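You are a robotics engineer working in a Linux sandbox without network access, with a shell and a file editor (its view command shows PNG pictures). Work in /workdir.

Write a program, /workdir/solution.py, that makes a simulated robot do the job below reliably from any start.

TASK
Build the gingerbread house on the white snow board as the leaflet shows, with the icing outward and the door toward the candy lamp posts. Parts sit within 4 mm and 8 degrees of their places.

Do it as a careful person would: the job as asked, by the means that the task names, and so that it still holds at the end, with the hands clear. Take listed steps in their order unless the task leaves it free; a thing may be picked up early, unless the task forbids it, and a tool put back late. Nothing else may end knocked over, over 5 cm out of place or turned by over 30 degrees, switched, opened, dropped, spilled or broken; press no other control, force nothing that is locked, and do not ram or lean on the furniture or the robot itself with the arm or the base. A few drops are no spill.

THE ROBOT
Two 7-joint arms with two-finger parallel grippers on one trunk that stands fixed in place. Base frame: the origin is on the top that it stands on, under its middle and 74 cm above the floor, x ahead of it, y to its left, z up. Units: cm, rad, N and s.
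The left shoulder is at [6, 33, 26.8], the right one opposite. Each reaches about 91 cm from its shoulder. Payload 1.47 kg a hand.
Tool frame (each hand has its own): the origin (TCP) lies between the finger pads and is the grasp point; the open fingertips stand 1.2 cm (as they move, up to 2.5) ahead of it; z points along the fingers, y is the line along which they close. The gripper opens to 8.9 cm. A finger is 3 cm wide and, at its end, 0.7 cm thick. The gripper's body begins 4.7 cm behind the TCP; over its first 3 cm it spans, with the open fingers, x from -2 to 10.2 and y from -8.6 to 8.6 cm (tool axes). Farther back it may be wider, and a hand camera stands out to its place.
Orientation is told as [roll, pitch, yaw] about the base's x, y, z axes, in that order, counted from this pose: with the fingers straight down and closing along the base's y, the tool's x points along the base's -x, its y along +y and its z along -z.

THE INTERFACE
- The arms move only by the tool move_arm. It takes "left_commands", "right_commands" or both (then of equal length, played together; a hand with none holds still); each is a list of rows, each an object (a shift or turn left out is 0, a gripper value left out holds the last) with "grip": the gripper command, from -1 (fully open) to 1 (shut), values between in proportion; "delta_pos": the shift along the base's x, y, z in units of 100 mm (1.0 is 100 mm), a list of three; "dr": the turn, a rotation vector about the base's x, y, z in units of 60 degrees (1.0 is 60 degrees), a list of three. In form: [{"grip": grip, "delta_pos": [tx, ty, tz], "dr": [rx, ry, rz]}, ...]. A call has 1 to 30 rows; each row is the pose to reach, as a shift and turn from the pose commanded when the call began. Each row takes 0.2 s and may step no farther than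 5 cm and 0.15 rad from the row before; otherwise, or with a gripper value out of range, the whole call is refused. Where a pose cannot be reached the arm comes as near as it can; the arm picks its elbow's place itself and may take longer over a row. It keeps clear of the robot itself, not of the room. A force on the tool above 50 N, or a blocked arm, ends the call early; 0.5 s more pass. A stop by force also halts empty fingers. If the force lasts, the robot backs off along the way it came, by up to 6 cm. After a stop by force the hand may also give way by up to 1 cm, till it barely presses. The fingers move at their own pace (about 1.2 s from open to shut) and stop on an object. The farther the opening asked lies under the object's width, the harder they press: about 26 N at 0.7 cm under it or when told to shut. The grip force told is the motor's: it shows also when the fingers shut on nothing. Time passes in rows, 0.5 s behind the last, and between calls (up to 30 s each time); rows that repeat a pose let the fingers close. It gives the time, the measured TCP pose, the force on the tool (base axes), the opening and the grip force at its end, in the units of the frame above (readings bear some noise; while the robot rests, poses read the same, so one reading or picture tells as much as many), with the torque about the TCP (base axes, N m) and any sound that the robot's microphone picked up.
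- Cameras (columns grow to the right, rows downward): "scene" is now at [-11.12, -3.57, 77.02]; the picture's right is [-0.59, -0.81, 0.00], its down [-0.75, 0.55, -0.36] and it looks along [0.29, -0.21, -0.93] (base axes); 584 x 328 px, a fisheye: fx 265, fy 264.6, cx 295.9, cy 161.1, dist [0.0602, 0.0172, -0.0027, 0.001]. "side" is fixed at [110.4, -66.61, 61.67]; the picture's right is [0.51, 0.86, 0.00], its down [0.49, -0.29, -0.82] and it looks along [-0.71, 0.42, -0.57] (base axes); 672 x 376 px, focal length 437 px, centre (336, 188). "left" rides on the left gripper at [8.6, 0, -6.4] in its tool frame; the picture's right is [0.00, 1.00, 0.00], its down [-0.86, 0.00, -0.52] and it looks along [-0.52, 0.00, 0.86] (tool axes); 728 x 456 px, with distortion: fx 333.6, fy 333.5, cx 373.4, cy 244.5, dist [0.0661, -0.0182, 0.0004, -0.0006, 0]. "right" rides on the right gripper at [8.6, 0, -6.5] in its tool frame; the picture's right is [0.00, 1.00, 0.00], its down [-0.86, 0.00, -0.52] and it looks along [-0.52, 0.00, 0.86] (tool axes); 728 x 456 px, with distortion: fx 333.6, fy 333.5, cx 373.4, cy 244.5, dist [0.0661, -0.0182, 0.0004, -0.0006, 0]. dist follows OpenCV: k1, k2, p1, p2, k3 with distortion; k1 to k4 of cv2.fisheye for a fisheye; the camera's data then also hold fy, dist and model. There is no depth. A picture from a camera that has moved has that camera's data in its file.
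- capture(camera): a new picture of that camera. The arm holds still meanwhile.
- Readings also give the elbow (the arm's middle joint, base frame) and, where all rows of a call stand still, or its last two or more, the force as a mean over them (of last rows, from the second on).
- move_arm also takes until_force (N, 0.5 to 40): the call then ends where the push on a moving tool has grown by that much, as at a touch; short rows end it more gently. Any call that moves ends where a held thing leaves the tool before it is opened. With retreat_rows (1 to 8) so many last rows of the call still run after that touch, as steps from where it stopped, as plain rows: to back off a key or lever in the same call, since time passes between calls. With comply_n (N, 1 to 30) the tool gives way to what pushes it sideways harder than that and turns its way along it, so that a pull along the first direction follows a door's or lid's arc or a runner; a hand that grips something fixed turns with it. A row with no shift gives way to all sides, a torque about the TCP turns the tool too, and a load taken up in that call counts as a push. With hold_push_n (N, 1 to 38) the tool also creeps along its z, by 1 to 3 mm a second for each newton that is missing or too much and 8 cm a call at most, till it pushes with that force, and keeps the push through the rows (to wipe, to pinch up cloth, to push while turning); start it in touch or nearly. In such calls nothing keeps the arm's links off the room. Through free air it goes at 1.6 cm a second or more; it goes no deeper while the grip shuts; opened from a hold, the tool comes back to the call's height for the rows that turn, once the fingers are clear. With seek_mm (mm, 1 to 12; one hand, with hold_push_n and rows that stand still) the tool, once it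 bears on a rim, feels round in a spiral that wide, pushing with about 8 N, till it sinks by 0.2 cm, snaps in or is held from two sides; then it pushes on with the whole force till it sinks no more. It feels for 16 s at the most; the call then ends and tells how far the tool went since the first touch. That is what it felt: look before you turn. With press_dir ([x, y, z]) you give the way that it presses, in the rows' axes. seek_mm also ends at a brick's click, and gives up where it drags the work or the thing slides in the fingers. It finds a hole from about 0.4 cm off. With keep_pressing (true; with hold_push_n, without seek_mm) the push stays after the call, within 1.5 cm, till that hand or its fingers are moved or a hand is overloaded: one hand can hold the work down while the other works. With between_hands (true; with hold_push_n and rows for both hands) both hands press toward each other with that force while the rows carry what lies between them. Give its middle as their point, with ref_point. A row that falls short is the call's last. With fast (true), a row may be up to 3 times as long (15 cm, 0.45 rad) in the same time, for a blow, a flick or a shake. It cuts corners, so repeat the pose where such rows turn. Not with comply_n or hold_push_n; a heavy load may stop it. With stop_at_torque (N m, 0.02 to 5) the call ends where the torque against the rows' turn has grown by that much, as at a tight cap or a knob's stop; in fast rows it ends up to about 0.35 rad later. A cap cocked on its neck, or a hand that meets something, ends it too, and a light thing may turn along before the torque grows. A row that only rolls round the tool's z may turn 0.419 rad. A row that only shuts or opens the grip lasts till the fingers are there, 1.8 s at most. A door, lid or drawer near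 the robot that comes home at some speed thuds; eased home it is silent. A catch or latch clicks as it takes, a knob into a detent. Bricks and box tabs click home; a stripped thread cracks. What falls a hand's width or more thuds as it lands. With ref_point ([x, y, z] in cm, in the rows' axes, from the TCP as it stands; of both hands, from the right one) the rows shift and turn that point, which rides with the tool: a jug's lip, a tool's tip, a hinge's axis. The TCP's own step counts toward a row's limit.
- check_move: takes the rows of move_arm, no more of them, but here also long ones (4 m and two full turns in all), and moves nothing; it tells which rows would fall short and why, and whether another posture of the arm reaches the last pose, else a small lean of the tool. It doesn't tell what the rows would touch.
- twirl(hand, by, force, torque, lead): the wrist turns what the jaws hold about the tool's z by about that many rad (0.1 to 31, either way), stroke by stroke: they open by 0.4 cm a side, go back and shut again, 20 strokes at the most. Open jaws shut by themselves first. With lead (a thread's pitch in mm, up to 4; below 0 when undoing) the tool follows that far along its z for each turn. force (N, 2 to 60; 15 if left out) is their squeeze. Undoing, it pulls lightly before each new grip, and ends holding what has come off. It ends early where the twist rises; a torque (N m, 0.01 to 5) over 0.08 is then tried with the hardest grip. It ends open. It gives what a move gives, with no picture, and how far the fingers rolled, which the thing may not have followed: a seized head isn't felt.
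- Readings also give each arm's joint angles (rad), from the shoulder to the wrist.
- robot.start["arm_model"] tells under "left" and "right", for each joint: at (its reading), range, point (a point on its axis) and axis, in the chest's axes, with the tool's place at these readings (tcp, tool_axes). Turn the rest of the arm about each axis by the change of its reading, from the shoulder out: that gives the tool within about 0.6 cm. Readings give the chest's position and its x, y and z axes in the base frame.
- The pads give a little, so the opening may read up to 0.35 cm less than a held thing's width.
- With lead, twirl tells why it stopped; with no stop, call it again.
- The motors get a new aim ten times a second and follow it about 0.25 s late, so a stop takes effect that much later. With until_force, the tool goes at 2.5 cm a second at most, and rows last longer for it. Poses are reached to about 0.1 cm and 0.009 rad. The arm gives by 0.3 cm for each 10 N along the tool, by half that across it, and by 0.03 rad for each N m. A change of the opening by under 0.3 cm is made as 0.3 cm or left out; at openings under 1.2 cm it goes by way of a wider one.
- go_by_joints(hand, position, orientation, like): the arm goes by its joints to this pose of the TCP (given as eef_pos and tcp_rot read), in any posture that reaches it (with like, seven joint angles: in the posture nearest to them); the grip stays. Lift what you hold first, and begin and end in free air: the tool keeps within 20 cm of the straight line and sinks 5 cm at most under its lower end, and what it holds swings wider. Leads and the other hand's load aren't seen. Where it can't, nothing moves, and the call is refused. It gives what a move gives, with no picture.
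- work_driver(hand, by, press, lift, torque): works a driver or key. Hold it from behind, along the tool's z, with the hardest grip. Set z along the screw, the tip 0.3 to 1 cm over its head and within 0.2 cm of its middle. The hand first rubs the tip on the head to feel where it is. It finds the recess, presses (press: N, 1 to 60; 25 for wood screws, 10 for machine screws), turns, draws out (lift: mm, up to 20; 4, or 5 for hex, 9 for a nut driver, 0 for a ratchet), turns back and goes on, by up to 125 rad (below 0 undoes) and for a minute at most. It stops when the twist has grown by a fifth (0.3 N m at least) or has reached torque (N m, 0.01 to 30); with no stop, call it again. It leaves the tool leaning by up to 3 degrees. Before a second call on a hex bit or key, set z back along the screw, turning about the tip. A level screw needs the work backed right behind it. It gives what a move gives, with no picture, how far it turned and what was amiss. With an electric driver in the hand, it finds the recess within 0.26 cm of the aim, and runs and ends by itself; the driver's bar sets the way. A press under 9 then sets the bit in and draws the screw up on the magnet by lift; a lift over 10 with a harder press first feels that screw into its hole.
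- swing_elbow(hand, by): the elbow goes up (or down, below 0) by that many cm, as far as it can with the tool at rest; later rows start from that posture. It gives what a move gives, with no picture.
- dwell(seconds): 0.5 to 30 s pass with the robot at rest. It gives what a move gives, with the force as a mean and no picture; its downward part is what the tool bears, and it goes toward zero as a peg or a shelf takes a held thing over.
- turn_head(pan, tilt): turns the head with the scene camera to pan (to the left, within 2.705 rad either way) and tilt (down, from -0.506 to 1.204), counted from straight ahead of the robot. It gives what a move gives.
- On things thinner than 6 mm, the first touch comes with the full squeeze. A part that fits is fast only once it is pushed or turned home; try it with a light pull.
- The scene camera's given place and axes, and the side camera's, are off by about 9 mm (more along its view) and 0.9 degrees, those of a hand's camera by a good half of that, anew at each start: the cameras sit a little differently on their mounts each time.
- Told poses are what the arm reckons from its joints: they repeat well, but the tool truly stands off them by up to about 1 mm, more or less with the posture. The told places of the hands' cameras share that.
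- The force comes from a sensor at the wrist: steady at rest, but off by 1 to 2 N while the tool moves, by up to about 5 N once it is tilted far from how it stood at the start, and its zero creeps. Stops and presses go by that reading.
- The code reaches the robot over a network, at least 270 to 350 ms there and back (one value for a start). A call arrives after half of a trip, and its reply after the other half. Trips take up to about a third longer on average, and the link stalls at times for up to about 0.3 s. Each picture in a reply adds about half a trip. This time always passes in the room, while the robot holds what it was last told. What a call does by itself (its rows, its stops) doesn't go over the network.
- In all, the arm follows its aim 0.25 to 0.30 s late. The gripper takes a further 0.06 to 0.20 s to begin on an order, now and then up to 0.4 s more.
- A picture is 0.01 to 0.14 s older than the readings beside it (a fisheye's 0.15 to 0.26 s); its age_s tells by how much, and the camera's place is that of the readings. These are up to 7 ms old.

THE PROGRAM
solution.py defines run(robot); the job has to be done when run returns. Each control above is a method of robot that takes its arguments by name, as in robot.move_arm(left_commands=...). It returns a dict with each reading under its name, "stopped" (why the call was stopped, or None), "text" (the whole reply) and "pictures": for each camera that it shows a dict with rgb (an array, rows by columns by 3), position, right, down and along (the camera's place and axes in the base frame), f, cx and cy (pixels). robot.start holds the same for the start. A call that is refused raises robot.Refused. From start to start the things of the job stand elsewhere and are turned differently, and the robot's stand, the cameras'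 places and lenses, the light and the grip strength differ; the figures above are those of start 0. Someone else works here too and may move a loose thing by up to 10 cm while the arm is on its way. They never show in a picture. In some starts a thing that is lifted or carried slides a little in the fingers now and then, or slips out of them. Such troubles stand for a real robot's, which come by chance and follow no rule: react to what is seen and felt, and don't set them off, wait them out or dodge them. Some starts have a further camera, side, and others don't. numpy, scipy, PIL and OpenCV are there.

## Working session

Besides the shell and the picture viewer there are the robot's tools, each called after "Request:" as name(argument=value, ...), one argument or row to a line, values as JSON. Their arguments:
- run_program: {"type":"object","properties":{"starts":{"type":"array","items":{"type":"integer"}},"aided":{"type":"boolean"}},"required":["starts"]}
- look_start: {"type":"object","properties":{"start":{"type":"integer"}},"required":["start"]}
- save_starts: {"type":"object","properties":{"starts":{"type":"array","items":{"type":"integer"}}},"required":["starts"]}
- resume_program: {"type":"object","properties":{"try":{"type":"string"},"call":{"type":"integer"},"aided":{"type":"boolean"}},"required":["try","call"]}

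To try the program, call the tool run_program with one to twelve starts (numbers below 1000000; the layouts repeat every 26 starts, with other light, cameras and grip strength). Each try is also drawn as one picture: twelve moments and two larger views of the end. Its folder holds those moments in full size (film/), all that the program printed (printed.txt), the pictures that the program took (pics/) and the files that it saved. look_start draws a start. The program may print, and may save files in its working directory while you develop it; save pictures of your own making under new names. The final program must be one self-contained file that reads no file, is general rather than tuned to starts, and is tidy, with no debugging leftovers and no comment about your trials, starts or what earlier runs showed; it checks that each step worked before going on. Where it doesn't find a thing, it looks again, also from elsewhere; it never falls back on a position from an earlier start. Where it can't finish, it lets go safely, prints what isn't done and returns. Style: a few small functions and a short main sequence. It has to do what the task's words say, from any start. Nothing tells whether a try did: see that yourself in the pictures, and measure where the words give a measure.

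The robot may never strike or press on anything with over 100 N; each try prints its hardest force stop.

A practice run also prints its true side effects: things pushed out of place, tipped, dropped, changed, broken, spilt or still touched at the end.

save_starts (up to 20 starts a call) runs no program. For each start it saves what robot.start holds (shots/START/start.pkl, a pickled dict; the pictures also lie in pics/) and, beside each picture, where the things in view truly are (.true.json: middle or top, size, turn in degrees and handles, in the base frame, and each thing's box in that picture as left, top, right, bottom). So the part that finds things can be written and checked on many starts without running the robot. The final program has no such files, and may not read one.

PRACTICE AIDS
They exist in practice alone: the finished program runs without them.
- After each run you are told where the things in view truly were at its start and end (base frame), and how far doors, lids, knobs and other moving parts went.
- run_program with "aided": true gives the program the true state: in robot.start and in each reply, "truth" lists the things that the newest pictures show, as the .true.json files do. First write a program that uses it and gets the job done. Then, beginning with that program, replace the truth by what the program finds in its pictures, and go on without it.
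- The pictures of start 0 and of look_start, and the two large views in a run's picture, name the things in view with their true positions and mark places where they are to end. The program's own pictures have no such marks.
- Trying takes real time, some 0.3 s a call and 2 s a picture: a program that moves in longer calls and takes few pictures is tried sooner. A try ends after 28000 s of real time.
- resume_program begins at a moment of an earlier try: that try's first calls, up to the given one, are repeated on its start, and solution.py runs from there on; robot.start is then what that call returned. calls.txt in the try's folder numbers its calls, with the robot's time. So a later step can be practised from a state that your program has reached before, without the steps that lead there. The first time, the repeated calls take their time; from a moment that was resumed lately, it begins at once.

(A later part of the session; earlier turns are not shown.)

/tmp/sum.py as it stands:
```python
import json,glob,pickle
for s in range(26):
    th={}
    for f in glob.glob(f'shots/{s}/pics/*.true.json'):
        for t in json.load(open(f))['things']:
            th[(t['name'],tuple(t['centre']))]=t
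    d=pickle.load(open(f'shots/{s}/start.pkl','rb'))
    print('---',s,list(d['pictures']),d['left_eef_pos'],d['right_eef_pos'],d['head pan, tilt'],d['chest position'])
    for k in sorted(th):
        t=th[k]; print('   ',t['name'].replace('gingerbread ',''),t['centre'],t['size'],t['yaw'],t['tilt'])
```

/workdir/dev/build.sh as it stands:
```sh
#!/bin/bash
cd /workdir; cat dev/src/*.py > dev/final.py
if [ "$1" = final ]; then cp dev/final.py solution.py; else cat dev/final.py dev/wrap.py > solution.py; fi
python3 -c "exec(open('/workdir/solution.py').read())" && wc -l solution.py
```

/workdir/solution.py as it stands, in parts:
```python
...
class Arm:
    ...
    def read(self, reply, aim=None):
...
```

```bash
cd /workdir/runs; cat 040_start588/out.txt | cut -c1-200 | tail -60; cat ../dev/chk.py; cat ../dev/sum.py
```

```text
[18 823s]   best board [(591, 2173), (516, 2137), (438, 2143)] at(48.4 -16.4 1.2) tilt 0 ERR(0.1 0.9 0.1) ttilt 0
[18 823s]   track board (888, 2145) at(48.3 -17.2 1.2) tilt 0 ERR(-0.0 0.1 0.1) ttilt 0
[18 823s]   best rack [(1050, 1257), (820, 1243), (200, 1136)] at(23.4 -17.9 1.2) tilt 0
[18 823s]   best tray [(383, 422), (254, 387), (229, 398)] at(72.7 -18.1 1.0) tilt 0 ERR(-0.1 0.1 -0.1) ttilt 0
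[18 823s]   best side [(148, 364), (45, 306), (71, 464)] at(54.4 -15.3 4.2) tilt 15 ERR(0.7 -0.1 -0.2) ttilt 0
[18 823s]   best side [(22, 158), (45, 306), (38, 307)] None
[18 823s]   best door [(234, 746), (189, 764), (180, 769)] at(48.0 -20.2 6.7) tilt 1 ERR(0.0 0.1 0.0) ttilt 0
[18 823s]   best window [(166, 581), (167, 590), (155, 630)] None
[18 823s]   best fir [(300, 596), (296, 595), (290, 595)] at(55.6 -25.1 4.6) tilt 0 ERR(-0.1 0.1 -0.0) ttilt 0
[18 823s]   best roof [(394, 658), (394, 658), (393, 658)] at(52.6 -15.1 10.7) tilt 40 ERR(-0.1 0.0 -0.0) ttilt 40
[18 823s]   best roof [(375, 603), (385, 650), (382, 639)] at(44.4 -14.4 10.7) tilt 40 ERR(0.0 0.1 -0.0) ttilt 40
[18 823s]   best stick [(150, 277), (139, 264), (132, 272)] at(48.6 -14.6 13.2) tilt 6 ERR(-0.0 0.1 0.1) ttilt 90
[18 823s]   best lamp [(135, 170), (129, 166), (130, 171)] at(44.8 -24.8 4.0) tilt 1 ERR(-0.0 0.0 -0.0) ttilt 0
[18 823s]   best lamp [(99, 112), (103, 133), (103, 134)] at(50.3 -25.2 4.0) tilt 4 ERR(-0.1 0.1 -0.0) ttilt 0
[18 823s]   track door (182, 289) at(48.0 -20.2 6.7) tilt 0 ERR(0.0 0.1 0.0) ttilt 0
[18 823s]   track side (136, 174) at(54.4 -15.2 4.2) tilt 17 ERR(0.7 0.0 -0.2) ttilt 0
[18 823s]   best door [(188, 294), (188, 294), (185, 305)] at(48.0 -20.2 6.7) tilt 0 ERR(0.0 0.1 0.0) ttilt 0
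[18 823s]   track door (185, 305) at(48.0 -20.2 6.7) tilt 0 ERR(0.0 0.1 0.0) ttilt 0
[18 823s]   best fir [(303, 574), (303, 574), (300, 574)] at(55.6 -25.1 4.6) tilt 0 ERR(-0.1 0.1 -0.0) ttilt 0
[18 823s]   track fir (300, 574) at(55.6 -25.1 4.6) tilt 0 ERR(-0.1 0.1 -0.0) ttilt 0
[18 823s]   best roof [(389, 568), (389, 568), (387, 568)] at(52.6 -15.1 10.7) tilt 40 ERR(-0.1 0.0 -0.0) ttilt 40
[18 823s]   track roof (386, 568) at(52.6 -15.1 10.7) tilt 40 ERR(-0.1 0.0 -0.0) ttilt 40
[18 823s]   best roof [(387, 616), (382, 614), (382, 614)] at(44.4 -14.4 10.7) tilt 40 ERR(0.0 0.1 -0.0) ttilt 40
[18 823s]   track roof (380, 614) at(44.4 -14.4 10.7) tilt 40 ERR(0.0 0.1 -0.0) ttilt 40
[18 823s]   best stick [(126, 235), (126, 235), (118, 260)] at(48.6 -14.6 13.2) tilt 7 ERR(-0.0 0.1 0.1) ttilt 90
[18 823s]   track stick (118, 260) at(48.6 -14.6 13.2) tilt 7 ERR(-0.0 0.1 0.1) ttilt 90
[18 823s]   best lamp [(134, 172), (132, 170), (132, 170)] at(44.7 -24.8 4.0) tilt 1 ERR(-0.1 0.0 -0.0) ttilt 0
[18 823s]   track lamp (134, 172) at(44.7 -24.8 4.0) tilt 1 ERR(-0.1 0.0 -0.0) ttilt 0
[18 823s]   best lamp [(104, 133), (104, 133), (104, 134)] at(50.3 -25.2 4.0) tilt 4 ERR(-0.1 0.1 -0.0) ttilt 0
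[18 823s]   track lamp (101, 136) at(50.3 -25.2 4.0) tilt 4 ERR(-0.1 0.1 -0.0) ttilt 0
[33 881s]   best board [(1808, 1958), (1744, 1884), (1232, 1558)] at(48.3 -17.2 1.2) tilt 0 ERR(0.0 0.1 0.1) ttilt 0
[33 881s]   track board (1566, 1957) at(48.3 -17.2 1.2) tilt 0 ERR(0.0 0.1 0.1) ttilt 0
[33 881s]   track rack (2147, 2596) at(23.5 -17.9 1.2) tilt 0
[33 881s]   track tray (721, 791) at(72.7 -18.1 1.0) tilt 0 ERR(-0.1 0.1 -0.1) ttilt 0
[33 881s]   best side [(112, 242), (11, 26), (10, 23)] at(43.3 -14.3 5.5) tilt 1 ERR(-0.1 -0.0 1.1) ttilt 0
[33 881s]   best window [(276, 406), (214, 499), (174, 428)] at(49.0 -9.3 6.7) tilt 0 ERR(-0.1 0.1 0.0) ttilt 0
[33 881s]   track window (278, 406) at(49.0 -9.3 6.7) tilt 0 ERR(-0.1 0.1 0.0) ttilt 0
[33 881s]   track side (11, 22) at(43.3 -14.2 5.5) tilt 1 ERR(-0.1 0.1 1.1) ttilt 0
[33 881s]   best door [(367, 575), (367, 575), (354, 590)] at(48.0 -20.2 6.8) tilt 0 ERR(0.0 0.1 0.1) ttilt 0
[33 881s]   track door (354, 590) at(48.0 -20.2 6.8) tilt 0 ERR(0.0 0.1 0.1) ttilt 0
[33 881s]   best fir [(586, 1091), (578, 1095), (578, 1095)] at(55.6 -25.1 4.6) tilt 0 ERR(-0.1 0.1 -0.0) ttilt 0
[33 881s]   track fir (571, 1095) at(55.6 -25.1 4.6) tilt 0 ERR(-0.1 0.1 -0.0) ttilt 0
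[33 881s]   best roof [(752, 1086), (748, 1086), (747, 1086)] at(52.6 -15.1 10.7) tilt 40 ERR(-0.1 0.0 -0.0) ttilt 40
[33 881s]   track roof (740, 1086) at(52.6 -15.1 10.7) tilt 40 ERR(-0.1 0.0 -0.0) ttilt 40
[33 881s]   best roof [(731, 1261), (731, 1261), (731, 1262)] at(44.4 -14.4 10.7) tilt 40 ERR(0.0 0.1 -0.0) ttilt 40
[33 881s]   track roof (731, 1262) at(44.4 -14.4 10.7) tilt 40 ERR(0.0 0.1 -0.0) ttilt 40
[33 881s]   best stick [(246, 474), (249, 492), (207, 395)] at(48.6 -14.6 13.1) tilt 7 ERR(-0.0 0.1 0.0) ttilt 90
[33 881s]   track stick (249, 492) at(48.6 -14.6 13.1) tilt 7 ERR(-0.0 0.1 0.0) ttilt 90
[33 881s]   best lamp [(264, 339), (261, 339), (261, 339)] at(44.8 -24.8 4.0) tilt 0 ERR(-0.0 0.0 -0.0) ttilt 0
[33 881s]   track lamp (257, 334) at(44.8 -24.8 4.0) tilt 0 ERR(-0.0 0.0 -0.0) ttilt 0
[33 881s]   best lamp [(208, 292), (197, 280), (198, 286)] at(50.4 -25.2 4.0) tilt 3 ERR(-0.0 0.1 -0.0) ttilt 0
[33 881s]   track lamp (208, 292) at(50.4 -25.2 4.0) tilt 3 ERR(-0.0 0.1 -0.0) ttilt 0
[33 881s]   best window [(274, 405), (274, 405), (211, 498)] at(49.0 -9.3 6.7) tilt 0 ERR(-0.1 0.1 0.0) ttilt 0
[33 881s]   track window (119, 387) at(49.0 -9.3 6.7) tilt 0 ERR(-0.1 0.1 0.0) ttilt 0
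[37 915s] PRINT The house is built.
# checks the last truth of aided runs against the places: python3 chk.py 038
import glob,sys,pickle,numpy as np
P={'window gable':[(0,7.93,6.7,180)],'door gable':[(0,-2.93,6.7,0)],'side wall':[(5.14,2.5,4.4,90),(-5.14,2.5,4.4,-90)],'gingerbread roof':[(4.15,2.5,10.7,0),(-4.15,2.5,10.7,0)],
 'stick':[(0,2.5,13.1,0)],'lamp':[(2.8,-7.8,4,None),(-2.8,-7.8,4,None)],'fir':[(8,-7.2,4.6,0)]}
def check(T):
    b=[t for t in T if 'snow' in t['name']][-1]; a=np.radians(b['yaw']); R=np.array([[np.cos(a),np.sin(a)],[-np.sin(a),np.cos(a)]]); out=[]
    for k,places in P.items():
        for x,y,z,yaw in places:
            c=[(np.linalg.norm([*(R@(np.array(t['centre'][:2])-b['centre'][:2])-(x,y)),t['centre'][2]-z]),t) for t in T if k in t['name']]
            if not c: out.append(k[:4]+'?'); continue
            d,t=min(c,key=lambda c:c[0]); m=360 if 'wall' in k or 'gable' in k else 180
            e=0 if yaw is None else (t['yaw']-b['yaw']-yaw+m/2)%m-m/2
            out.append(f'{d*10:.0f}mm/{abs(e):.0f}'+('!!' if d>.35 or abs(e)>6 else ''))
    return ' '.join(out)
if __name__=='__main__':
  for d in sorted(glob.glob(f'/workdir/runs/{sys.argv[1]}_start*')):
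    R=pickle.load(open(d+'/snaps.pkl','rb')); print(d[-12:],check([t for r in R[-3:] for t in r['truth']]))
# summary of runs: python3 sum.py 021
import glob,sys,re
for d in sorted(glob.glob(f'/workdir/runs/{sys.argv[1]}_start*'),key=lambda d:int(d.split('start')[1])):
    try: L=open(d+'/out.txt').read().split('\n')
    except Exception: print(d,'no log'); continue
    print('==',d.split('/')[-1],[l for l in L if l.startswith('[')][-1].split(']')[0]+']')
    s=''
    for l in L:
        n=l.split(' ')[0][1:]; b=l.split('] ',1)[-1]
        if b.startswith('PLAN none'): s+=' NOPLAN:'+b.split()[2]
        elif b.startswith('PLAN'): s+=f' |{n} '+b.split()[1]
        elif b.startswith('LOWER'): s+=' +' if 'True' in b else ' -'
        elif b.startswith('INSPECT'): s+=' %s'%max(eval(b[8:]) or [0])
        elif b.startswith(('PRINT','REFUSED')): s+=f' <{n} {b[6:70]}>'
        elif 'Error' in l: s+=' '+l
    print(s); print([l for l in L if 'INSPECT' in l][-1:] )
```

Request:
resume_program(
  try="034_start554",
  call=165,
  aided=true,
)

```text
start 554: the program ran to its end; ended at 1126 s after 308 calls; force stops 0; side effects: none; picture: runs/041_start554/film.png
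truly, at the start (base frame, cm): white snow board middle [47.9, -19.1, 1.2], turned -13.0 degrees; gingerbread window gable middle [23.5, -6.8, 6.5], turned 0.0 degrees; gingerbread door gable middle [23.5, -12.4, 6.5], turned 0.0 degrees; gingerbread side wall middle [23.5, -18.0, 4.2], turned 0.0 degrees; gingerbread side wall middle [23.5, -23.6, 4.2], turned 0.0 degrees; gingerbread roof middle [75.0, -10.0, 2.3], turned 91.0 degrees; gingerbread roof middle [75.2, -21.6, 2.3], turned 91.0 degrees; peppermint ridge stick middle [75.4, -30.5, 2.3], turned 91.0 degrees; candy lamp post middle [17.6, -31.3, 3.8], turned -10.0 degrees; candy lamp post middle [29.5, -26.3, 3.8], turned -106.0 degrees; iced fir cookie middle [23.5, -29.2, 4.4], turned 0.0 degrees; gingerbread leaflet middle [47.6, 12.2, 13.3], turned 1.0 degrees; gingerbread rack middle [23.5, -18.0, 1.2], turned 0.0 degrees; roof board middle [75.2, -19.4, 1.1], turned 1.0 degrees
truly, at the end (base frame, cm): white snow board middle [47.7, -19.1, 1.2], turned -14.0 degrees; gingerbread window gable middle [49.6, -11.4, 6.7], turned 166.0 degrees; gingerbread door gable middle [47.0, -22.0, 6.7], turned -13.0 degrees; gingerbread side wall middle [53.3, -17.9, 4.4], turned 77.0 degrees; gingerbread side wall middle [43.2, -15.6, 4.4], turned -103.0 degrees; gingerbread roof middle [44.3, -15.7, 10.7], turned 166.0 degrees; gingerbread roof middle [52.3, -17.6, 10.7], turned 166.0 degrees; peppermint ridge stick middle [48.3, -16.7, 13.1], turned 166.0 degrees; candy lamp post middle [43.1, -26.0, 4.0], turned -121.0 degrees; candy lamp post middle [48.6, -27.3, 4.0], turned 110.0 degrees; iced fir cookie middle [53.8, -28.0, 4.6], turned -14.0 degrees; gingerbread rack middle [23.5, -18.0, 1.2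], turned 0.0 degrees; gingerbread leaflet middle [47.6, 12.2, 13.3], turned 1.0 degrees; roof board middle [75.2, -19.4, 1.1], turned 1.0 degrees
The house is built.
```

Request:
resume_program(
  try="034_start561",
  call=163,
  aided=true,
)

```text
start 561: the program ran to its end; ended at 1740 s after 543 calls; force stops 0; side effects: none; picture: runs/042_start561/film.png
truly, at the start (base frame, cm): white snow board middle [49.3, -17.2, 1.2], turned 18.0 degrees; gingerbread window gable middle [23.5, -6.8, 6.5], turned 0.0 degrees; gingerbread door gable middle [23.5, -12.4, 6.5], turned 0.0 degrees; gingerbread side wall middle [23.5, -18.0, 4.2], turned 0.0 degrees; gingerbread side wall middle [23.5, -23.6, 4.2], turned 0.0 degrees; gingerbread roof middle [76.0, -10.3, 2.3], turned 85.0 degrees; gingerbread roof middle [75.0, -21.9, 2.3], turned 85.0 degrees; peppermint ridge stick middle [74.3, -30.8, 2.3], turned 85.0 degrees; candy lamp post middle [12.2, -23.9, 0.7], turned -88.0 degrees; candy lamp post middle [34.8, -23.0, 0.7], turned -97.0 degrees; iced fir cookie middle [23.5, -29.2, 4.4], turned 0.0 degrees; gingerbread leaflet middle [42.7, 11.2, 13.3], turned 6.0 degrees; gingerbread rack middle [23.5, -18.0, 1.2], turned 0.0 degrees
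truly, at the end (base frame, cm): white snow board middle [49.3, -17.2, 1.2], turned 18.0 degrees; gingerbread window gable middle [46.8, -9.7, 6.7], turned -161.0 degrees; gingerbread door gable middle [50.3, -20.1, 6.7], turned 18.0 degrees; gingerbread side wall middle [53.3, -13.2, 4.4], turned 108.0 degrees; gingerbread side wall middle [43.7, -16.5, 4.4], turned -72.0 degrees; gingerbread roof middle [52.5, -13.6, 10.7], turned 18.0 degrees; gingerbread roof middle [44.6, -16.2, 10.7], turned -162.0 degrees; peppermint ridge stick middle [48.6, -15.0, 13.1], turned -161.0 degrees; candy lamp post middle [49.1, -25.5, 4.0], turned 8.0 degrees; candy lamp post middle [54.4, -23.8, 4.0], turned -140.0 degrees; iced fir cookie middle [59.2, -21.6, 4.6], turned 18.0 degrees; gingerbread rack middle [23.5, -18.0, 1.2], turned 0.0 degrees; gingerbread leaflet middle [42.7, 11.2, 13.3], turned 6.0 degrees; roof board middle [75.3, -19.7, 1.1], turned -5.0 degrees
The house is built.
```

```bash
cd /workdir/dev; cp -r src src_042; ./build.sh final; python3 -m pyflakes ../solution.py 2>&1 | head; python3 - <<'E'
import ast,re,collections
s=open('/workdir/solution.py').read()
t=ast.parse(s)
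names=collections.Counter(re.findall(r'[A-Za-z_]\w*',s))
print([n.name for n in ast.walk(t) if isinstance(n,(ast.FunctionDef,ast.ClassDef)) and names[n.name]<2])
print([x.id for n in ast.walk(t) if isinstance(n,ast.Assign) for tg in n.targets for x in ast.walk(tg) if isinstance(x,ast.Name) and names[x.id]<2])
print(max(map(len,s.split('\n'))), [l for l in s.split('\n') if 'open(' in l or 'truth' in l or 'print(' in l])
E
tail -30 ../solution.py; df -h /workdir | tail -1
```

```text
1173 solution.py
python3.13: No module named pyflakes
['run']
[]
120 ['            print(f"{step.name}: {setback}")', '    print("Not done: " + ", ".join(undone) if undone else "The house is built.")']


def next_step(site, tries):
    """The first step that isn't done; a part that is nearly right is set again only until the next one is begun."""
    for step, later in zip(STEPS, STEPS[1:] + STEPS[-1:]):
        fresh = tries[step.name] < 3 and (later is step or not tries[later.name])
        if site.misfit(step) > (.8 if fresh else 1):
            return step
    return None


def run(robot):
    builder, tries, unsure = Builder(robot), Counter(), True
    builder.arm.get_ready()
    while (step := next_step(builder.site, tries)) and tries[step.name] < 8:
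        try:
            if unsure:
                builder.empty_hand()
                builder.survey(tries[step.name])
                unsure = False
            else:
                tries[step.name] += 1
                builder.work_on(step)
        except (Setback, robot.Refused) as setback:
            print(f"{step.name}: {setback}")
            tries[step.name] += unsure
            unsure = True
    builder.finish()
    undone = [step.name for step in STEPS if builder.site.misfit(step) > 1]
    print("Not done: " + ", ".join(undone) if undone else "The house is built.")
/dev/vda        252G   12G   71G  14% /
```

Request:
run_program(
  starts=[600,601,602,603,604,605,606,607,608,609,610,611],
  aided=false,
)

```text
start 600: the program ran to its end; ended at 864 s after 351 calls; force stops 0; side effects: none; picture: runs/043_start600/film.png
truly, at the start (base frame, cm): white snow board middle [48.5, -18.7, 1.2], turned -16.0 degrees; gingerbread window gable middle [24.4, -9.3, 6.5], turned -2.0 degrees; gingerbread door gable middle [24.2, -14.9, 6.5], turned -2.0 degrees; gingerbread side wall middle [24.1, -20.5, 4.2], turned -2.0 degrees; gingerbread side wall middle [23.9, -26.1, 4.2], turned -2.0 degrees; gingerbread roof middle [73.7, -9.5, 2.3], turned 89.0 degrees; gingerbread roof middle [73.4, -21.1, 2.3], turned 89.0 degrees; peppermint ridge stick middle [73.2, -30.1, 2.3], turned 89.0 degrees; candy lamp post middle [12.8, -20.9, 2.8], turned 74.0 degrees; candy lamp post middle [29.8, -29.4, 3.8], turned -179.0 degrees; iced fir cookie middle [23.7, -31.7, 4.4], turned -2.0 degrees; gingerbread leaflet middle [44.9, 9.8, 13.3], turned 1.0 degrees; gingerbread rack middle [24.1, -20.5, 1.2], turned -2.0 degrees; roof board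 middle [73.5, -18.9, 1.1], turned -1.0 degrees
truly, at the end (base frame, cm): white snow board middle [48.4, -18.7, 1.2], turned -16.0 degrees; gingerbread window gable middle [50.6, -11.0, 6.7], turned 163.0 degrees; gingerbread door gable middle [47.5, -21.6, 6.7], turned -17.0 degrees; gingerbread side wall middle [54.1, -17.6, 4.4], turned 74.0 degrees; gingerbread side wall middle [44.2, -14.9, 4.4], turned -106.0 degrees; gingerbread roof middle [53.0, -17.6, 10.7], turned -16.0 degrees; gingerbread roof middle [45.1, -15.1, 10.7], turned 164.0 degrees; peppermint ridge stick middle [49.1, -16.3, 13.1], turned 164.0 degrees; candy lamp post middle [43.5, -25.4, 4.0], turned -90.0 degrees; candy lamp post middle [48.8, -27.0, 4.0], turned 69.0 degrees; iced fir cookie middle [54.0, -27.8, 4.6], turned -17.0 degrees; gingerbread rack middle [24.1, -20.5, 1.2], turned -2.0 degrees; gingerbread leaflet middle [44.9, 9.8, 13.3], turned 1.0 degrees; roof board middle [73.5, -18.9, 1.1], turned -1.0 degrees
left roof: a part has moved
The house is built.

start 601: the program ran to its end; ended at 791 s after 331 calls; force stops 0; side effects: none; picture: runs/043_start601/film.png
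truly, at the start (base frame, cm): white snow board middle [49.0, -19.9, 1.2], turned 3.0 degrees; gingerbread window gable middle [23.5, -6.8, 6.5], turned 0.0 degrees; gingerbread door gable middle [23.5, -12.4, 6.5], turned 0.0 degrees; gingerbread side wall middle [23.5, -18.0, 4.2], turned 0.0 degrees; gingerbread side wall middle [23.5, -23.6, 4.2], turned 0.0 degrees; gingerbread roof middle [75.9, -9.0, 2.3], turned 88.0 degrees; gingerbread roof middle [75.6, -20.6, 2.3], turned 88.0 degrees; peppermint ridge stick middle [75.3, -29.6, 2.3], turned 88.0 degrees; candy lamp post middle [11.7, -11.9, 2.8], turned -170.0 degrees; candy lamp post middle [33.7, -29.2, 2.8], turned 74.0 degrees; iced fir cookie middle [23.5, -29.2, 4.4], turned 0.0 degrees; gingerbread leaflet middle [36.5, 11.1, 13.3], turned -12.0 degrees; gingerbread rack middle [23.5, -18.0, 1.2], turned 0.0 degrees
truly, at the end (base frame, cm): white snow board middle [49.0, -19.9, 1.2], turned 3.0 degrees; gingerbread window gable middle [48.5, -12.0, 6.7], turned -176.0 degrees; gingerbread door gable middle [49.2, -22.9, 6.7], turned 3.0 degrees; gingerbread side wall middle [54.0, -17.1, 4.4], turned 93.0 degrees; gingerbread side wall middle [43.7, -17.7, 4.4], turned -86.0 degrees; gingerbread roof middle [53.0, -17.2, 10.7], turned 3.0 degrees; gingerbread roof middle [44.7, -17.7, 10.7], turned -177.0 degrees; peppermint ridge stick middle [48.8, -17.4, 13.1], turned -177.0 degrees; candy lamp post middle [46.6, -27.9, 4.0], turned 31.0 degrees; candy lamp post middle [52.2, -27.6, 4.0], turned -16.0 degrees; iced fir cookie middle [57.4, -26.7, 4.6], turned 4.0 degrees; gingerbread rack middle [23.5, -18.0, 1.2], turned 0.0 degrees; gingerbread leaflet middle [36.5, 11.1, 13.3],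 turned -12.0 degrees; roof board middle [75.6, -18.4, 1.1], turned -2.0 degrees
The house is built.

start 602: the program ran to its end; ended at 807 s after 346 calls; force stops 0; side effects: none; picture: runs/043_start602/film.png
truly, at the start (base frame, cm): white snow board middle [49.1, -23.0, 1.2], turned 3.0 degrees; gingerbread window gable middle [23.5, -6.8, 6.5], turned 0.0 degrees; gingerbread door gable middle [23.5, -12.4, 6.5], turned 0.0 degrees; gingerbread side wall middle [23.5, -18.0, 4.2], turned 0.0 degrees; gingerbread side wall middle [23.5, -23.6, 4.2], turned 0.0 degrees; gingerbread roof middle [72.5, -8.6, 2.3], turned 90.0 degrees; gingerbread roof middle [72.5, -20.2, 2.3], turned 90.0 degrees; peppermint ridge stick middle [72.5, -29.2, 2.3], turned 90.0 degrees; candy lamp post middle [12.7, -12.9, 2.8], turned 167.0 degrees; candy lamp post middle [34.0, -18.8, 2.8], turned -48.0 degrees; iced fir cookie middle [23.5, -29.2, 4.4], turned 0.0 degrees; gingerbread leaflet middle [39.7, 10.1, 13.3], turned 0.0 degrees; gingerbread rack middle [23.5, -18.0, 1.2], turned 0.0 degrees; roof board middle [72.5, -18.0, 1.1], turned 0.0 degrees
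truly, at the end (base frame, cm): white snow board middle [49.1, -23.0, 1.2], turned 3.0 degrees; gingerbread window gable middle [48.7, -15.1, 6.7], turned -177.0 degrees; gingerbread door gable middle [49.3, -25.9, 6.7], turned 3.0 degrees; gingerbread side wall middle [54.2, -20.2, 4.4], turned 93.0 degrees; gingerbread side wall middle [43.9, -20.8, 4.4], turned -87.0 degrees; gingerbread roof middle [53.1, -20.3, 10.7], turned 3.0 degrees; gingerbread roof middle [44.9, -20.6, 10.7], turned -177.0 degrees; peppermint ridge stick middle [49.0, -20.5, 13.1], turned -177.0 degrees; candy lamp post middle [46.7, -30.9, 4.0], turned 15.0 degrees; candy lamp post middle [52.3, -30.6, 4.0], turned 149.0 degrees; iced fir cookie middle [57.5, -29.7, 4.6], turned 3.0 degrees; gingerbread rack middle [23.5, -18.0, 1.2], turned 0.0 degrees; gingerbread leaflet middle [39.7, 10.1, 13.3], turned 0.0 degrees; roof board middle [72.5, -18.0, 1.1], turned 0.0 degrees
The house is built.

start 603: the program ran to its end; ended at 925 s after 394 calls; force stops 0; side effects: none; picture: runs/043_start603/film.png
truly, at the start (base frame, cm): white snow board middle [48.5, -18.0, 1.2], turned 9.0 degrees; gingerbread window gable middle [23.5, -6.8, 6.5], turned 0.0 degrees; gingerbread door gable middle [23.5, -12.4, 6.5], turned 0.0 degrees; gingerbread side wall middle [23.5, -18.0, 4.2], turned 0.0 degrees; gingerbread side wall middle [23.5, -23.6, 4.2], turned 0.0 degrees; gingerbread roof middle [72.5, -8.6, 2.3], turned 90.0 degrees; gingerbread roof middle [72.5, -20.2, 2.3], turned 90.0 degrees; peppermint ridge stick middle [72.5, -29.2, 2.3], turned 90.0 degrees; candy lamp post middle [10.4, -14.8, 2.8], turned 92.0 degrees; candy lamp post middle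 [34.8, -27.3, 0.7], turned 66.0 degrees; iced fir cookie middle [23.5, -29.2, 4.4], turned 0.0 degrees; gingerbread leaflet middle [48.9, 10.1, 13.3], turned -1.0 degrees; gingerbread rack middle [23.5, -18.0, 1.2], turned 0.0 degrees
truly, at the end (base frame, cm): white snow board middle [48.1, -18.1, 1.2], turned 9.0 degrees; gingerbread window gable middle [47.0, -10.2, 6.7], turned -171.0 degrees; gingerbread door gable middle [48.6, -21.0, 6.7], turned 9.0 degrees; gingerbread side wall middle [52.8, -14.8, 4.4], turned 99.0 degrees; gingerbread side wall middle [42.7, -16.5, 4.4], turned -81.0 degrees; gingerbread roof middle [51.9, -14.9, 10.7], turned 9.0 degrees; gingerbread roof middle [43.7, -16.2, 10.7], turned -171.0 degrees; peppermint ridge stick middle [47.8, -15.6, 13.1], turned -171.0 degrees; candy lamp post middle [46.6, -26.2, 4.0], turned -49.0 degrees; candy lamp post middle [52.1, -25.4, 4.0], turned 29.0 degrees; iced fir cookie middle [57.2, -24.0, 4.6], turned 9.0 degrees; gingerbread rack middle [23.5, -18.0, 1.2], turned 0.0 degrees; gingerbread leaflet middle [48.9, 10.1, 13.3], turned -1.0 degrees; roof board middle [72.5, -18.0, 1.1], turned 0.0 degrees
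The house is built.

start 604: the program ran to its end; ended at 797 s after 331 calls; force stops 0; side effects: none; picture: runs/043_start604/film.png
truly, at the start (base frame, cm): white snow board middle [48.9, -25.3, 1.2], turned -2.0 degrees; gingerbread window gable middle [23.5, -6.8, 6.5], turned 0.0 degrees; gingerbread door gable middle [23.5, -12.4, 6.5], turned 0.0 degrees; gingerbread side wall middle [23.5, -18.0, 4.2], turned 0.0 degrees; gingerbread side wall middle [23.5, -23.6, 4.2], turned 0.0 degrees; gingerbread roof middle [72.5, -8.6, 2.3], turned 90.0 degrees; gingerbread roof middle [72.5, -20.2, 2.3], turned 90.0 degrees; peppermint ridge stick middle [72.5, -29.2, 2.3], turned 90.0 degrees; candy lamp post middle [15.4, -17.1, 3.8], turned -86.0 degrees; candy lamp post middle [34.0, -24.0, 2.8], turned -142.0 degrees; iced fir cookie middle [23.5, -29.2, 4.4], turned 0.0 degrees; gingerbread leaflet middle [51.9, 11.0, 13.3], turned -2.0 degrees; gingerbread rack middle [23.5, -18.0, 1.2], turned 0.0 degrees; roof board middle [72.5, -18.0, 1.1], turned 0.0 degrees
truly, at the end (base frame, cm): white snow board middle [48.9, -25.3, 1.2], turned -3.0 degrees; gingerbread window gable middle [49.3, -17.3, 6.7], turned 177.0 degrees; gingerbread door gable middle [48.8, -28.2, 6.7], turned -3.0 degrees; gingerbread side wall middle [43.9, -22.6, 4.4], turned -93.0 degrees; gingerbread side wall middle [54.2, -22.9, 4.4], turned 87.0 degrees; gingerbread roof middle [53.2, -22.9, 10.7], turned -3.0 degrees; gingerbread roof middle [44.9, -22.5, 10.7], turned 177.0 degrees; peppermint ridge stick middle [49.1, -22.7, 13.1], turned 177.0 degrees; candy lamp post middle [45.8, -33.0, 4.0], turned 117.0 degrees; candy lamp post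 middle [51.4, -33.2, 4.0], turned 73.0 degrees; iced fir cookie middle [56.6, -32.8, 4.6], turned -3.0 degrees; gingerbread rack middle [23.5, -18.0, 1.2], turned 0.0 degrees; roof board middle [72.5, -18.0, 1.1], turned 0.0 degrees; gingerbread leaflet middle [51.9, 11.0, 13.3], turned -2.0 degrees
The house is built.

start 605: the program ran to its end; ended at 774 s after 329 calls; force stops 0; side effects: none; picture: runs/043_start605/film.png
truly, at the start (base frame, cm): white snow board middle [50.4, -18.7, 1.2], turned -2.0 degrees; gingerbread window gable middle [23.5, -6.8, 6.5], turned 0.0 degrees; gingerbread door gable middle [23.5, -12.4, 6.5], turned 0.0 degrees; gingerbread side wall middle [23.5, -18.0, 4.2], turned 0.0 degrees; gingerbread side wall middle [23.5, -23.6, 4.2], turned 0.0 degrees; gingerbread roof middle [72.5, -8.6, 2.3], turned 90.0 degrees; gingerbread roof middle [72.5, -20.2, 2.3], turned 90.0 degrees; peppermint ridge stick middle [72.5, -29.2, 2.3], turned 90.0 degrees; candy lamp post middle [20.5, -26.3, 3.8], turned -19.0 degrees; candy lamp post middle [32.7, -24.8, 2.8], turned -23.0 degrees; iced fir cookie middle [23.5, -29.2, 4.4], turned 0.0 degrees; gingerbread leaflet middle [38.7, 11.5, 13.3], turned 9.0 degrees; gingerbread rack middle [23.5, -18.0, 1.2], turned 0.0 degrees
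truly, at the end (base frame, cm): white snow board middle [50.3, -18.7, 1.2], turned -3.0 degrees; gingerbread window gable middle [50.7, -10.7, 6.7], turned 177.0 degrees; gingerbread door gable middle [50.2, -21.6, 6.7], turned -3.0 degrees; gingerbread side wall middle [55.6, -16.4, 4.4], turned 87.0 degrees; gingerbread side wall middle [45.3, -16.1, 4.4], turned -93.0 degrees; gingerbread roof middle [54.6, -16.3, 10.7], turned -3.0 degrees; gingerbread roof middle [46.3, -15.9, 10.7], turned 177.0 degrees; peppermint ridge stick middle [50.4, -16.2, 13.1], turned 177.0 degrees; candy lamp post middle [47.1, -26.3, 4.0], turned -78.0 degrees; candy lamp post middle [52.7, -26.6, 4.0], turned -84.0 degrees; iced fir cookie middle [58.0, -26.2, 4.6], turned -3.0 degrees; gingerbread rack middle [23.5, -18.0, 1.2], turned 0.0 degrees; gingerbread leaflet middle [38.7, 11.5, 13.3], turned 9.0 degrees; roof board middle [72.5, -18.0, 1.1], turned 0.0 degrees
The house is built.

start 606: the program ran to its end; ended at 859 s after 360 calls; force stops 0; side effects: none; picture: runs/043_start606/film.png
truly, at the start (base frame, cm): white snow board middle [47.9, -19.1, 1.2], turned -13.0 degrees; gingerbread window gable middle [23.5, -6.8, 6.5], turned 0.0 degrees; gingerbread door gable middle [23.5, -12.4, 6.5], turned 0.0 degrees; gingerbread side wall middle [23.5, -18.0, 4.2], turned 0.0 degrees; gingerbread side wall middle [23.5, -23.6, 4.2], turned 0.0 degrees; gingerbread roof middle [75.0, -10.0, 2.3], turned 91.0 degrees; gingerbread roof middle [75.2, -21.6, 2.3], turned 91.0 degrees; peppermint ridge stick middle [75.4, -30.6, 2.3], turned 91.0 degrees; candy lamp post middle [17.6, -31.3, 3.8], turned -10.0 degrees; candy lamp post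 middle [29.5, -26.3, 3.8], turned -106.0 degrees; iced fir cookie middle [23.5, -29.2, 4.4], turned 0.0 degrees; gingerbread leaflet middle [47.6, 12.2, 13.3], turned 1.0 degrees; gingerbread rack middle [23.5, -18.0, 1.2], turned 0.0 degrees; roof board middle [75.2, -19.4, 1.1], turned 1.0 degrees
truly, at the end (base frame, cm): white snow board middle [47.6, -19.0, 1.2], turned -14.0 degrees; gingerbread window gable middle [49.6, -11.3, 6.7], turned 166.0 degrees; gingerbread door gable middle [47.0, -21.9, 6.7], turned -14.0 degrees; gingerbread side wall middle [53.3, -17.8, 4.4], turned 76.0 degrees; gingerbread side wall middle [43.3, -15.4, 4.4], turned -104.0 degrees; gingerbread roof middle [44.3, -15.6, 10.7], turned 166.0 degrees; gingerbread roof middle [52.3, -17.6, 10.7], turned 166.0 degrees; peppermint ridge stick middle [48.2, -16.7, 13.1], turned 166.0 degrees; candy lamp post middle [43.1, -25.9, 4.0], turned -105.0 degrees; candy lamp post middle [48.5, -27.3, 4.0], turned 125.0 degrees; iced fir cookie middle [53.7, -27.9, 4.6], turned -13.0 degrees; gingerbread rack middle [23.5, -18.0, 1.2], turned 0.0 degrees; gingerbread leaflet middle [47.6, 12.2, 13.3], turned 1.0 degrees; roof board middle [75.2, -19.4, 1.1], turned 1.0 degrees
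The house is built.

start 607: the program ran to its end; ended at 773 s after 332 calls; force stops 0; side effects: none; picture: runs/043_start607/film.png
truly, at the start (base frame, cm): white snow board middle [48.3, -18.9, 1.2], turned 3.0 degrees; gingerbread window gable middle [23.5, -6.8, 6.5], turned 0.0 degrees; gingerbread door gable middle [23.5, -12.4, 6.5], turned 0.0 degrees; gingerbread side wall middle [23.5, -18.0, 4.2], turned 0.0 degrees; gingerbread side wall middle [23.5, -23.6, 4.2], turned 0.0 degrees; gingerbread roof middle [72.5, -8.6, 2.3], turned 90.0 degrees; gingerbread roof middle [72.5, -20.2, 2.3], turned 90.0 degrees; peppermint ridge stick middle [72.5, -29.2, 2.3], turned 90.0 degrees; candy lamp post middle [11.5, -21.8, 2.8], turned 123.0 degrees; candy lamp post middle [30.1, -29.8, 3.8], turned 0.0 degrees; iced fir cookie middle [23.5, -29.2, 4.4], turned 0.0 degrees; gingerbread leaflet middle [45.2, 11.2, 13.3], turned 8.0 degrees; gingerbread rack middle [23.5, -18.0, 1.2], turned 0.0 degrees; roof board middle [72.5, -18.0, 1.1], turned 0.0 degrees
truly, at the end (base frame, cm): white snow board middle [48.2, -18.9, 1.2], turned 3.0 degrees; gingerbread window gable middle [47.8, -11.0, 6.7], turned -177.0 degrees; gingerbread door gable middle [48.4, -21.9, 6.7], turned 3.0 degrees; gingerbread side wall middle [53.2, -16.1, 4.4], turned 93.0 degrees; gingerbread side wall middle [42.9, -16.8, 4.4], turned -87.0 degrees; gingerbread roof middle [52.2, -16.2, 10.7], turned 3.0 degrees; gingerbread roof middle [43.9, -16.5, 10.7], turned -177.0 degrees; peppermint ridge stick middle [48.1, -16.4, 13.1], turned -177.0 degrees; candy lamp post middle [45.8, -26.9, 4.0], turned -15.0 degrees; candy lamp post middle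 [51.4, -26.6, 4.0], turned -76.0 degrees; iced fir cookie middle [56.6, -25.7, 4.6], turned 3.0 degrees; gingerbread rack middle [23.5, -18.0, 1.2], turned 0.0 degrees; gingerbread leaflet middle [45.2, 11.2, 13.3], turned 8.0 degrees; roof board middle [72.5, -18.0, 1.1], turned 0.0 degrees
The house is built.

start 608: the program ran to its end; ended at 1328 s after 538 calls; force stops 0; side effects: none; picture: runs/043_start608/film.png
truly, at the start (base frame, cm): white snow board middle [49.9, -20.2, 1.2], turned -9.0 degrees; gingerbread window gable middle [23.5, -6.8, 6.5], turned 0.0 degrees; gingerbread door gable middle [23.5, -12.4, 6.5], turned 0.0 degrees; gingerbread side wall middle [23.5, -18.0, 4.2], turned 0.0 degrees; gingerbread side wall middle [23.5, -23.6, 4.2], turned 0.0 degrees; gingerbread roof middle [76.1, -10.1, 2.3], turned 85.0 degrees; gingerbread roof middle [75.2, -21.6, 2.3], turned 85.0 degrees; peppermint ridge stick middle [74.4, -30.6, 2.3], turned 85.0 degrees; candy lamp post middle [17.7, -15.2, 3.8], turned -60.0 degrees; candy lamp post middle [34.7, -26.8, 1.2], turned 83.0 degrees; iced fir cookie middle [23.5, -29.2, 4.4], turned 0.0 degrees; gingerbread leaflet middle [42.0, 10.0, 13.3], turned 6.0 degrees; gingerbread rack middle [23.5, -18.0, 1.2], turned 0.0 degrees
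truly, at the end (base frame, cm): white snow board middle [49.9, -20.2, 1.2], turned -9.0 degrees; gingerbread window gable middle [51.2, -12.4, 6.7], turned 171.0 degrees; gingerbread door gable middle [49.5, -23.1, 6.7], turned -9.0 degrees; gingerbread side wall middle [55.4, -18.6, 4.4], turned 81.0 degrees; gingerbread side wall middle [45.3, -17.0, 4.4], turned -99.0 degrees; gingerbread roof middle [54.4, -18.5, 10.7], turned -9.0 degrees; gingerbread roof middle [46.2, -17.1, 10.7], turned 171.0 degrees; peppermint ridge stick middle [50.3, -17.8, 13.1], turned 171.0 degrees; candy lamp post middle [45.9, -27.5, 4.0], turned 139.0 degrees; candy lamp post middle [51.5, -28.4, 4.0], turned 174.0 degrees; iced fir cookie middle [56.7, -28.5, 4.6], turned -10.0 degrees; gingerbread rack middle [23.5, -18.1, 1.2], turned 0.0 degrees; gingerbread leaflet middle [42.0, 10.0, 13.3], turned 6.0 degrees; roof board middle [75.3, -19.4, 1.1], turned -5.0 degrees
right roof: stopped in row 5 (right hand): the held thing left the tool; the commanded pose is now the measured one
right roof: stopped in row 6 (right hand): the held thing left the tool; the commanded pose is now the measured one
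The house is built.

start 609: the program ran to its end; ended at 763 s after 326 calls; force stops 0; side effects: none; picture: runs/043_start609/film.png
truly, at the start (base frame, cm): white snow board middle [52.0, -18.9, 1.2], turned 1.0 degrees; gingerbread window gable middle [23.5, -6.8, 6.5], turned 0.0 degrees; gingerbread door gable middle [23.5, -12.4, 6.5], turned 0.0 degrees; gingerbread side wall middle [23.5, -18.0, 4.2], turned 0.0 degrees; gingerbread side wall middle [23.5, -23.6, 4.2], turned 0.0 degrees; gingerbread roof middle [75.8, -8.4, 2.3], turned 95.0 degrees; gingerbread roof middle [76.8, -19.9, 2.3], turned 95.0 degrees; peppermint ridge stick middle [77.5, -28.9, 2.3], turned 95.0 degrees; candy lamp post middle [8.4, -23.0, 2.8], turned -124.0 degrees; candy lamp post middle [30.1, -29.8, 3.8], turned 0.0 degrees; iced fir cookie middle [23.5, -29.2, 4.4], turned 0.0 degrees; gingerbread leaflet middle [46.2, 10.4, 13.3], turned -3.0 degrees; gingerbread rack middle [23.5, -18.0, 1.2], turned 0.0 degrees; roof board middle [76.6, -17.7, 1.1], turned 5.0 degrees
truly, at the end (base frame, cm): white snow board middle [52.0, -18.9, 1.2], turned 0.0 degrees; gingerbread window gable middle [51.9, -10.9, 6.7], turned -179.0 degrees; gingerbread door gable middle [52.0, -21.9, 6.7], turned 1.0 degrees; gingerbread side wall middle [57.1, -16.3, 4.4], turned 91.0 degrees; gingerbread side wall middle [46.7, -16.5, 4.4], turned -90.0 degrees; gingerbread roof middle [56.1, -16.4, 10.7], turned 1.0 degrees; gingerbread roof middle [47.8, -16.4, 10.7], turned -179.0 degrees; peppermint ridge stick middle [52.0, -16.4, 13.1], turned -179.0 degrees; candy lamp post middle [49.2, -26.7, 4.0], turned 90.0 degrees; candy lamp post middle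 [54.8, -26.7, 4.0], turned -95.0 degrees; iced fir cookie middle [60.0, -26.1, 4.6], turned 0.0 degrees; gingerbread rack middle [23.5, -18.0, 1.2], turned 0.0 degrees; gingerbread leaflet middle [46.2, 10.4, 13.3], turned -3.0 degrees
The house is built.

start 610: the program ran to its end; ended at 792 s after 334 calls; force stops 0; side effects: none; picture: runs/043_start610/film.png
truly, at the start (base frame, cm): white snow board middle [50.2, -21.2, 1.2], turned 0.0 degrees; gingerbread window gable middle [23.5, -6.8, 6.5], turned 0.0 degrees; gingerbread door gable middle [23.5, -12.4, 6.5], turned 0.0 degrees; gingerbread side wall middle [23.5, -18.0, 4.2], turned 0.0 degrees; gingerbread side wall middle [23.5, -23.6, 4.2], turned 0.0 degrees; gingerbread roof middle [72.5, -8.6, 2.3], turned 90.0 degrees; gingerbread roof middle [72.5, -20.2, 2.3], turned 90.0 degrees; peppermint ridge stick middle [72.5, -29.2, 2.3], turned 90.0 degrees; candy lamp post middle [14.0, -24.7, 2.8], turned 30.0 degrees; candy lamp post middle [33.2, -24.2, 2.8], turned 159.0 degrees; iced fir cookie middle [23.5, -29.2, 4.4], turned 0.0 degrees; gingerbread leaflet middle [38.9, 11.5, 13.3], turned -12.0 degrees; gingerbread rack middle [23.5, -18.0, 1.2], turned 0.0 degrees; roof board middle [72.5, -18.0, 1.1], turned 0.0 degrees
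truly, at the end (base frame, cm): white snow board middle [50.2, -21.2, 1.2], turned -1.0 degrees; gingerbread window gable middle [50.4, -13.2, 6.7], turned 179.0 degrees; gingerbread door gable middle [50.1, -24.1, 6.7], turned -1.0 degrees; gingerbread side wall middle [55.4, -18.7, 4.4], turned 89.0 degrees; gingerbread side wall middle [45.1, -18.7, 4.4], turned -91.0 degrees; gingerbread roof middle [54.4, -18.7, 10.7], turned -1.0 degrees; gingerbread roof middle [46.1, -18.5, 10.7], turned 179.0 degrees; peppermint ridge stick middle [50.3, -18.6, 13.1], turned 179.0 degrees; candy lamp post middle [47.2, -28.9, 4.0], turned -98.0 degrees; candy lamp post middle [52.8, -29.1, 4.0], turned 7.0 degrees; iced fir cookie middle [58.0, -28.5, 4.6], turned -1.0 degrees; gingerbread rack middle [23.5, -18.0, 1.2], turned 0.0 degrees; gingerbread leaflet middle [38.9, 11.5, 13.3], turned -12.0 degrees; roof board middle [72.5, -18.0, 1.1], turned 0.0 degrees
The house is built.

start 611: the program ran to its end; ended at 1060 s after 447 calls; force stops 0; side effects: none; picture: runs/043_start611/film.png
truly, at the start (base frame, cm): white snow board middle [47.8, -17.4, 1.2], turned -2.0 degrees; gingerbread window gable middle [23.5, -6.8, 6.5], turned 0.0 degrees; gingerbread door gable middle [23.5, -12.4, 6.5], turned 0.0 degrees; gingerbread side wall middle [23.5, -18.0, 4.2], turned 0.0 degrees; gingerbread side wall middle [23.5, -23.6, 4.2], turned 0.0 degrees; gingerbread roof middle [77.5, -1.2, 1.9], turned 94.0 degrees; gingerbread roof middle [72.5, -20.2, 2.3], turned 90.0 degrees; peppermint ridge stick middle [72.5, -29.2, 2.3], turned 90.0 degrees; candy lamp post middle [15.7, -21.5, 3.8], turned -105.0 degrees; candy lamp post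 middle [34.7, -18.2, 1.4], turned 119.0 degrees; iced fir cookie middle [23.5, -29.2, 4.4], turned 0.0 degrees; gingerbread leaflet middle [46.5, 10.3, 13.3], turned 1.0 degrees; gingerbread rack middle [23.5, -18.0, 1.2], turned 0.0 degrees; roof board middle [72.5, -18.0, 1.1], turned 0.0 degrees
truly, at the end (base frame, cm): white snow board middle [47.5, -17.4, 1.2], turned -2.0 degrees; gingerbread window gable middle [47.8, -9.6, 6.7], turned 177.0 degrees; gingerbread door gable middle [47.4, -20.5, 6.7], turned -3.0 degrees; gingerbread side wall middle [52.8, -15.2, 4.4], turned 88.0 degrees; gingerbread side wall middle [42.5, -14.7, 4.4], turned -92.0 degrees; gingerbread roof middle [51.7, -15.2, 10.7], turned -2.0 degrees; gingerbread roof middle [43.5, -14.8, 10.7], turned 178.0 degrees; peppermint ridge stick middle [47.6, -15.0, 13.1], turned 178.0 degrees; candy lamp post middle [44.4, -25.1, 4.0], turned 122.0 degrees; candy lamp post middle [50.0, -25.4, 4.0], turned -69.0 degrees; iced fir cookie middle [55.2, -25.0, 4.6], turned -2.0 degrees; gingerbread rack middle [23.5, -18.1, 1.2], turned 0.0 degrees; gingerbread leaflet middle [46.5, 10.3, 13.3], turned 1.0 degrees; roof board middle [72.5, -18.0, 1.1], turned 0.0 degrees
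The house is built.
```

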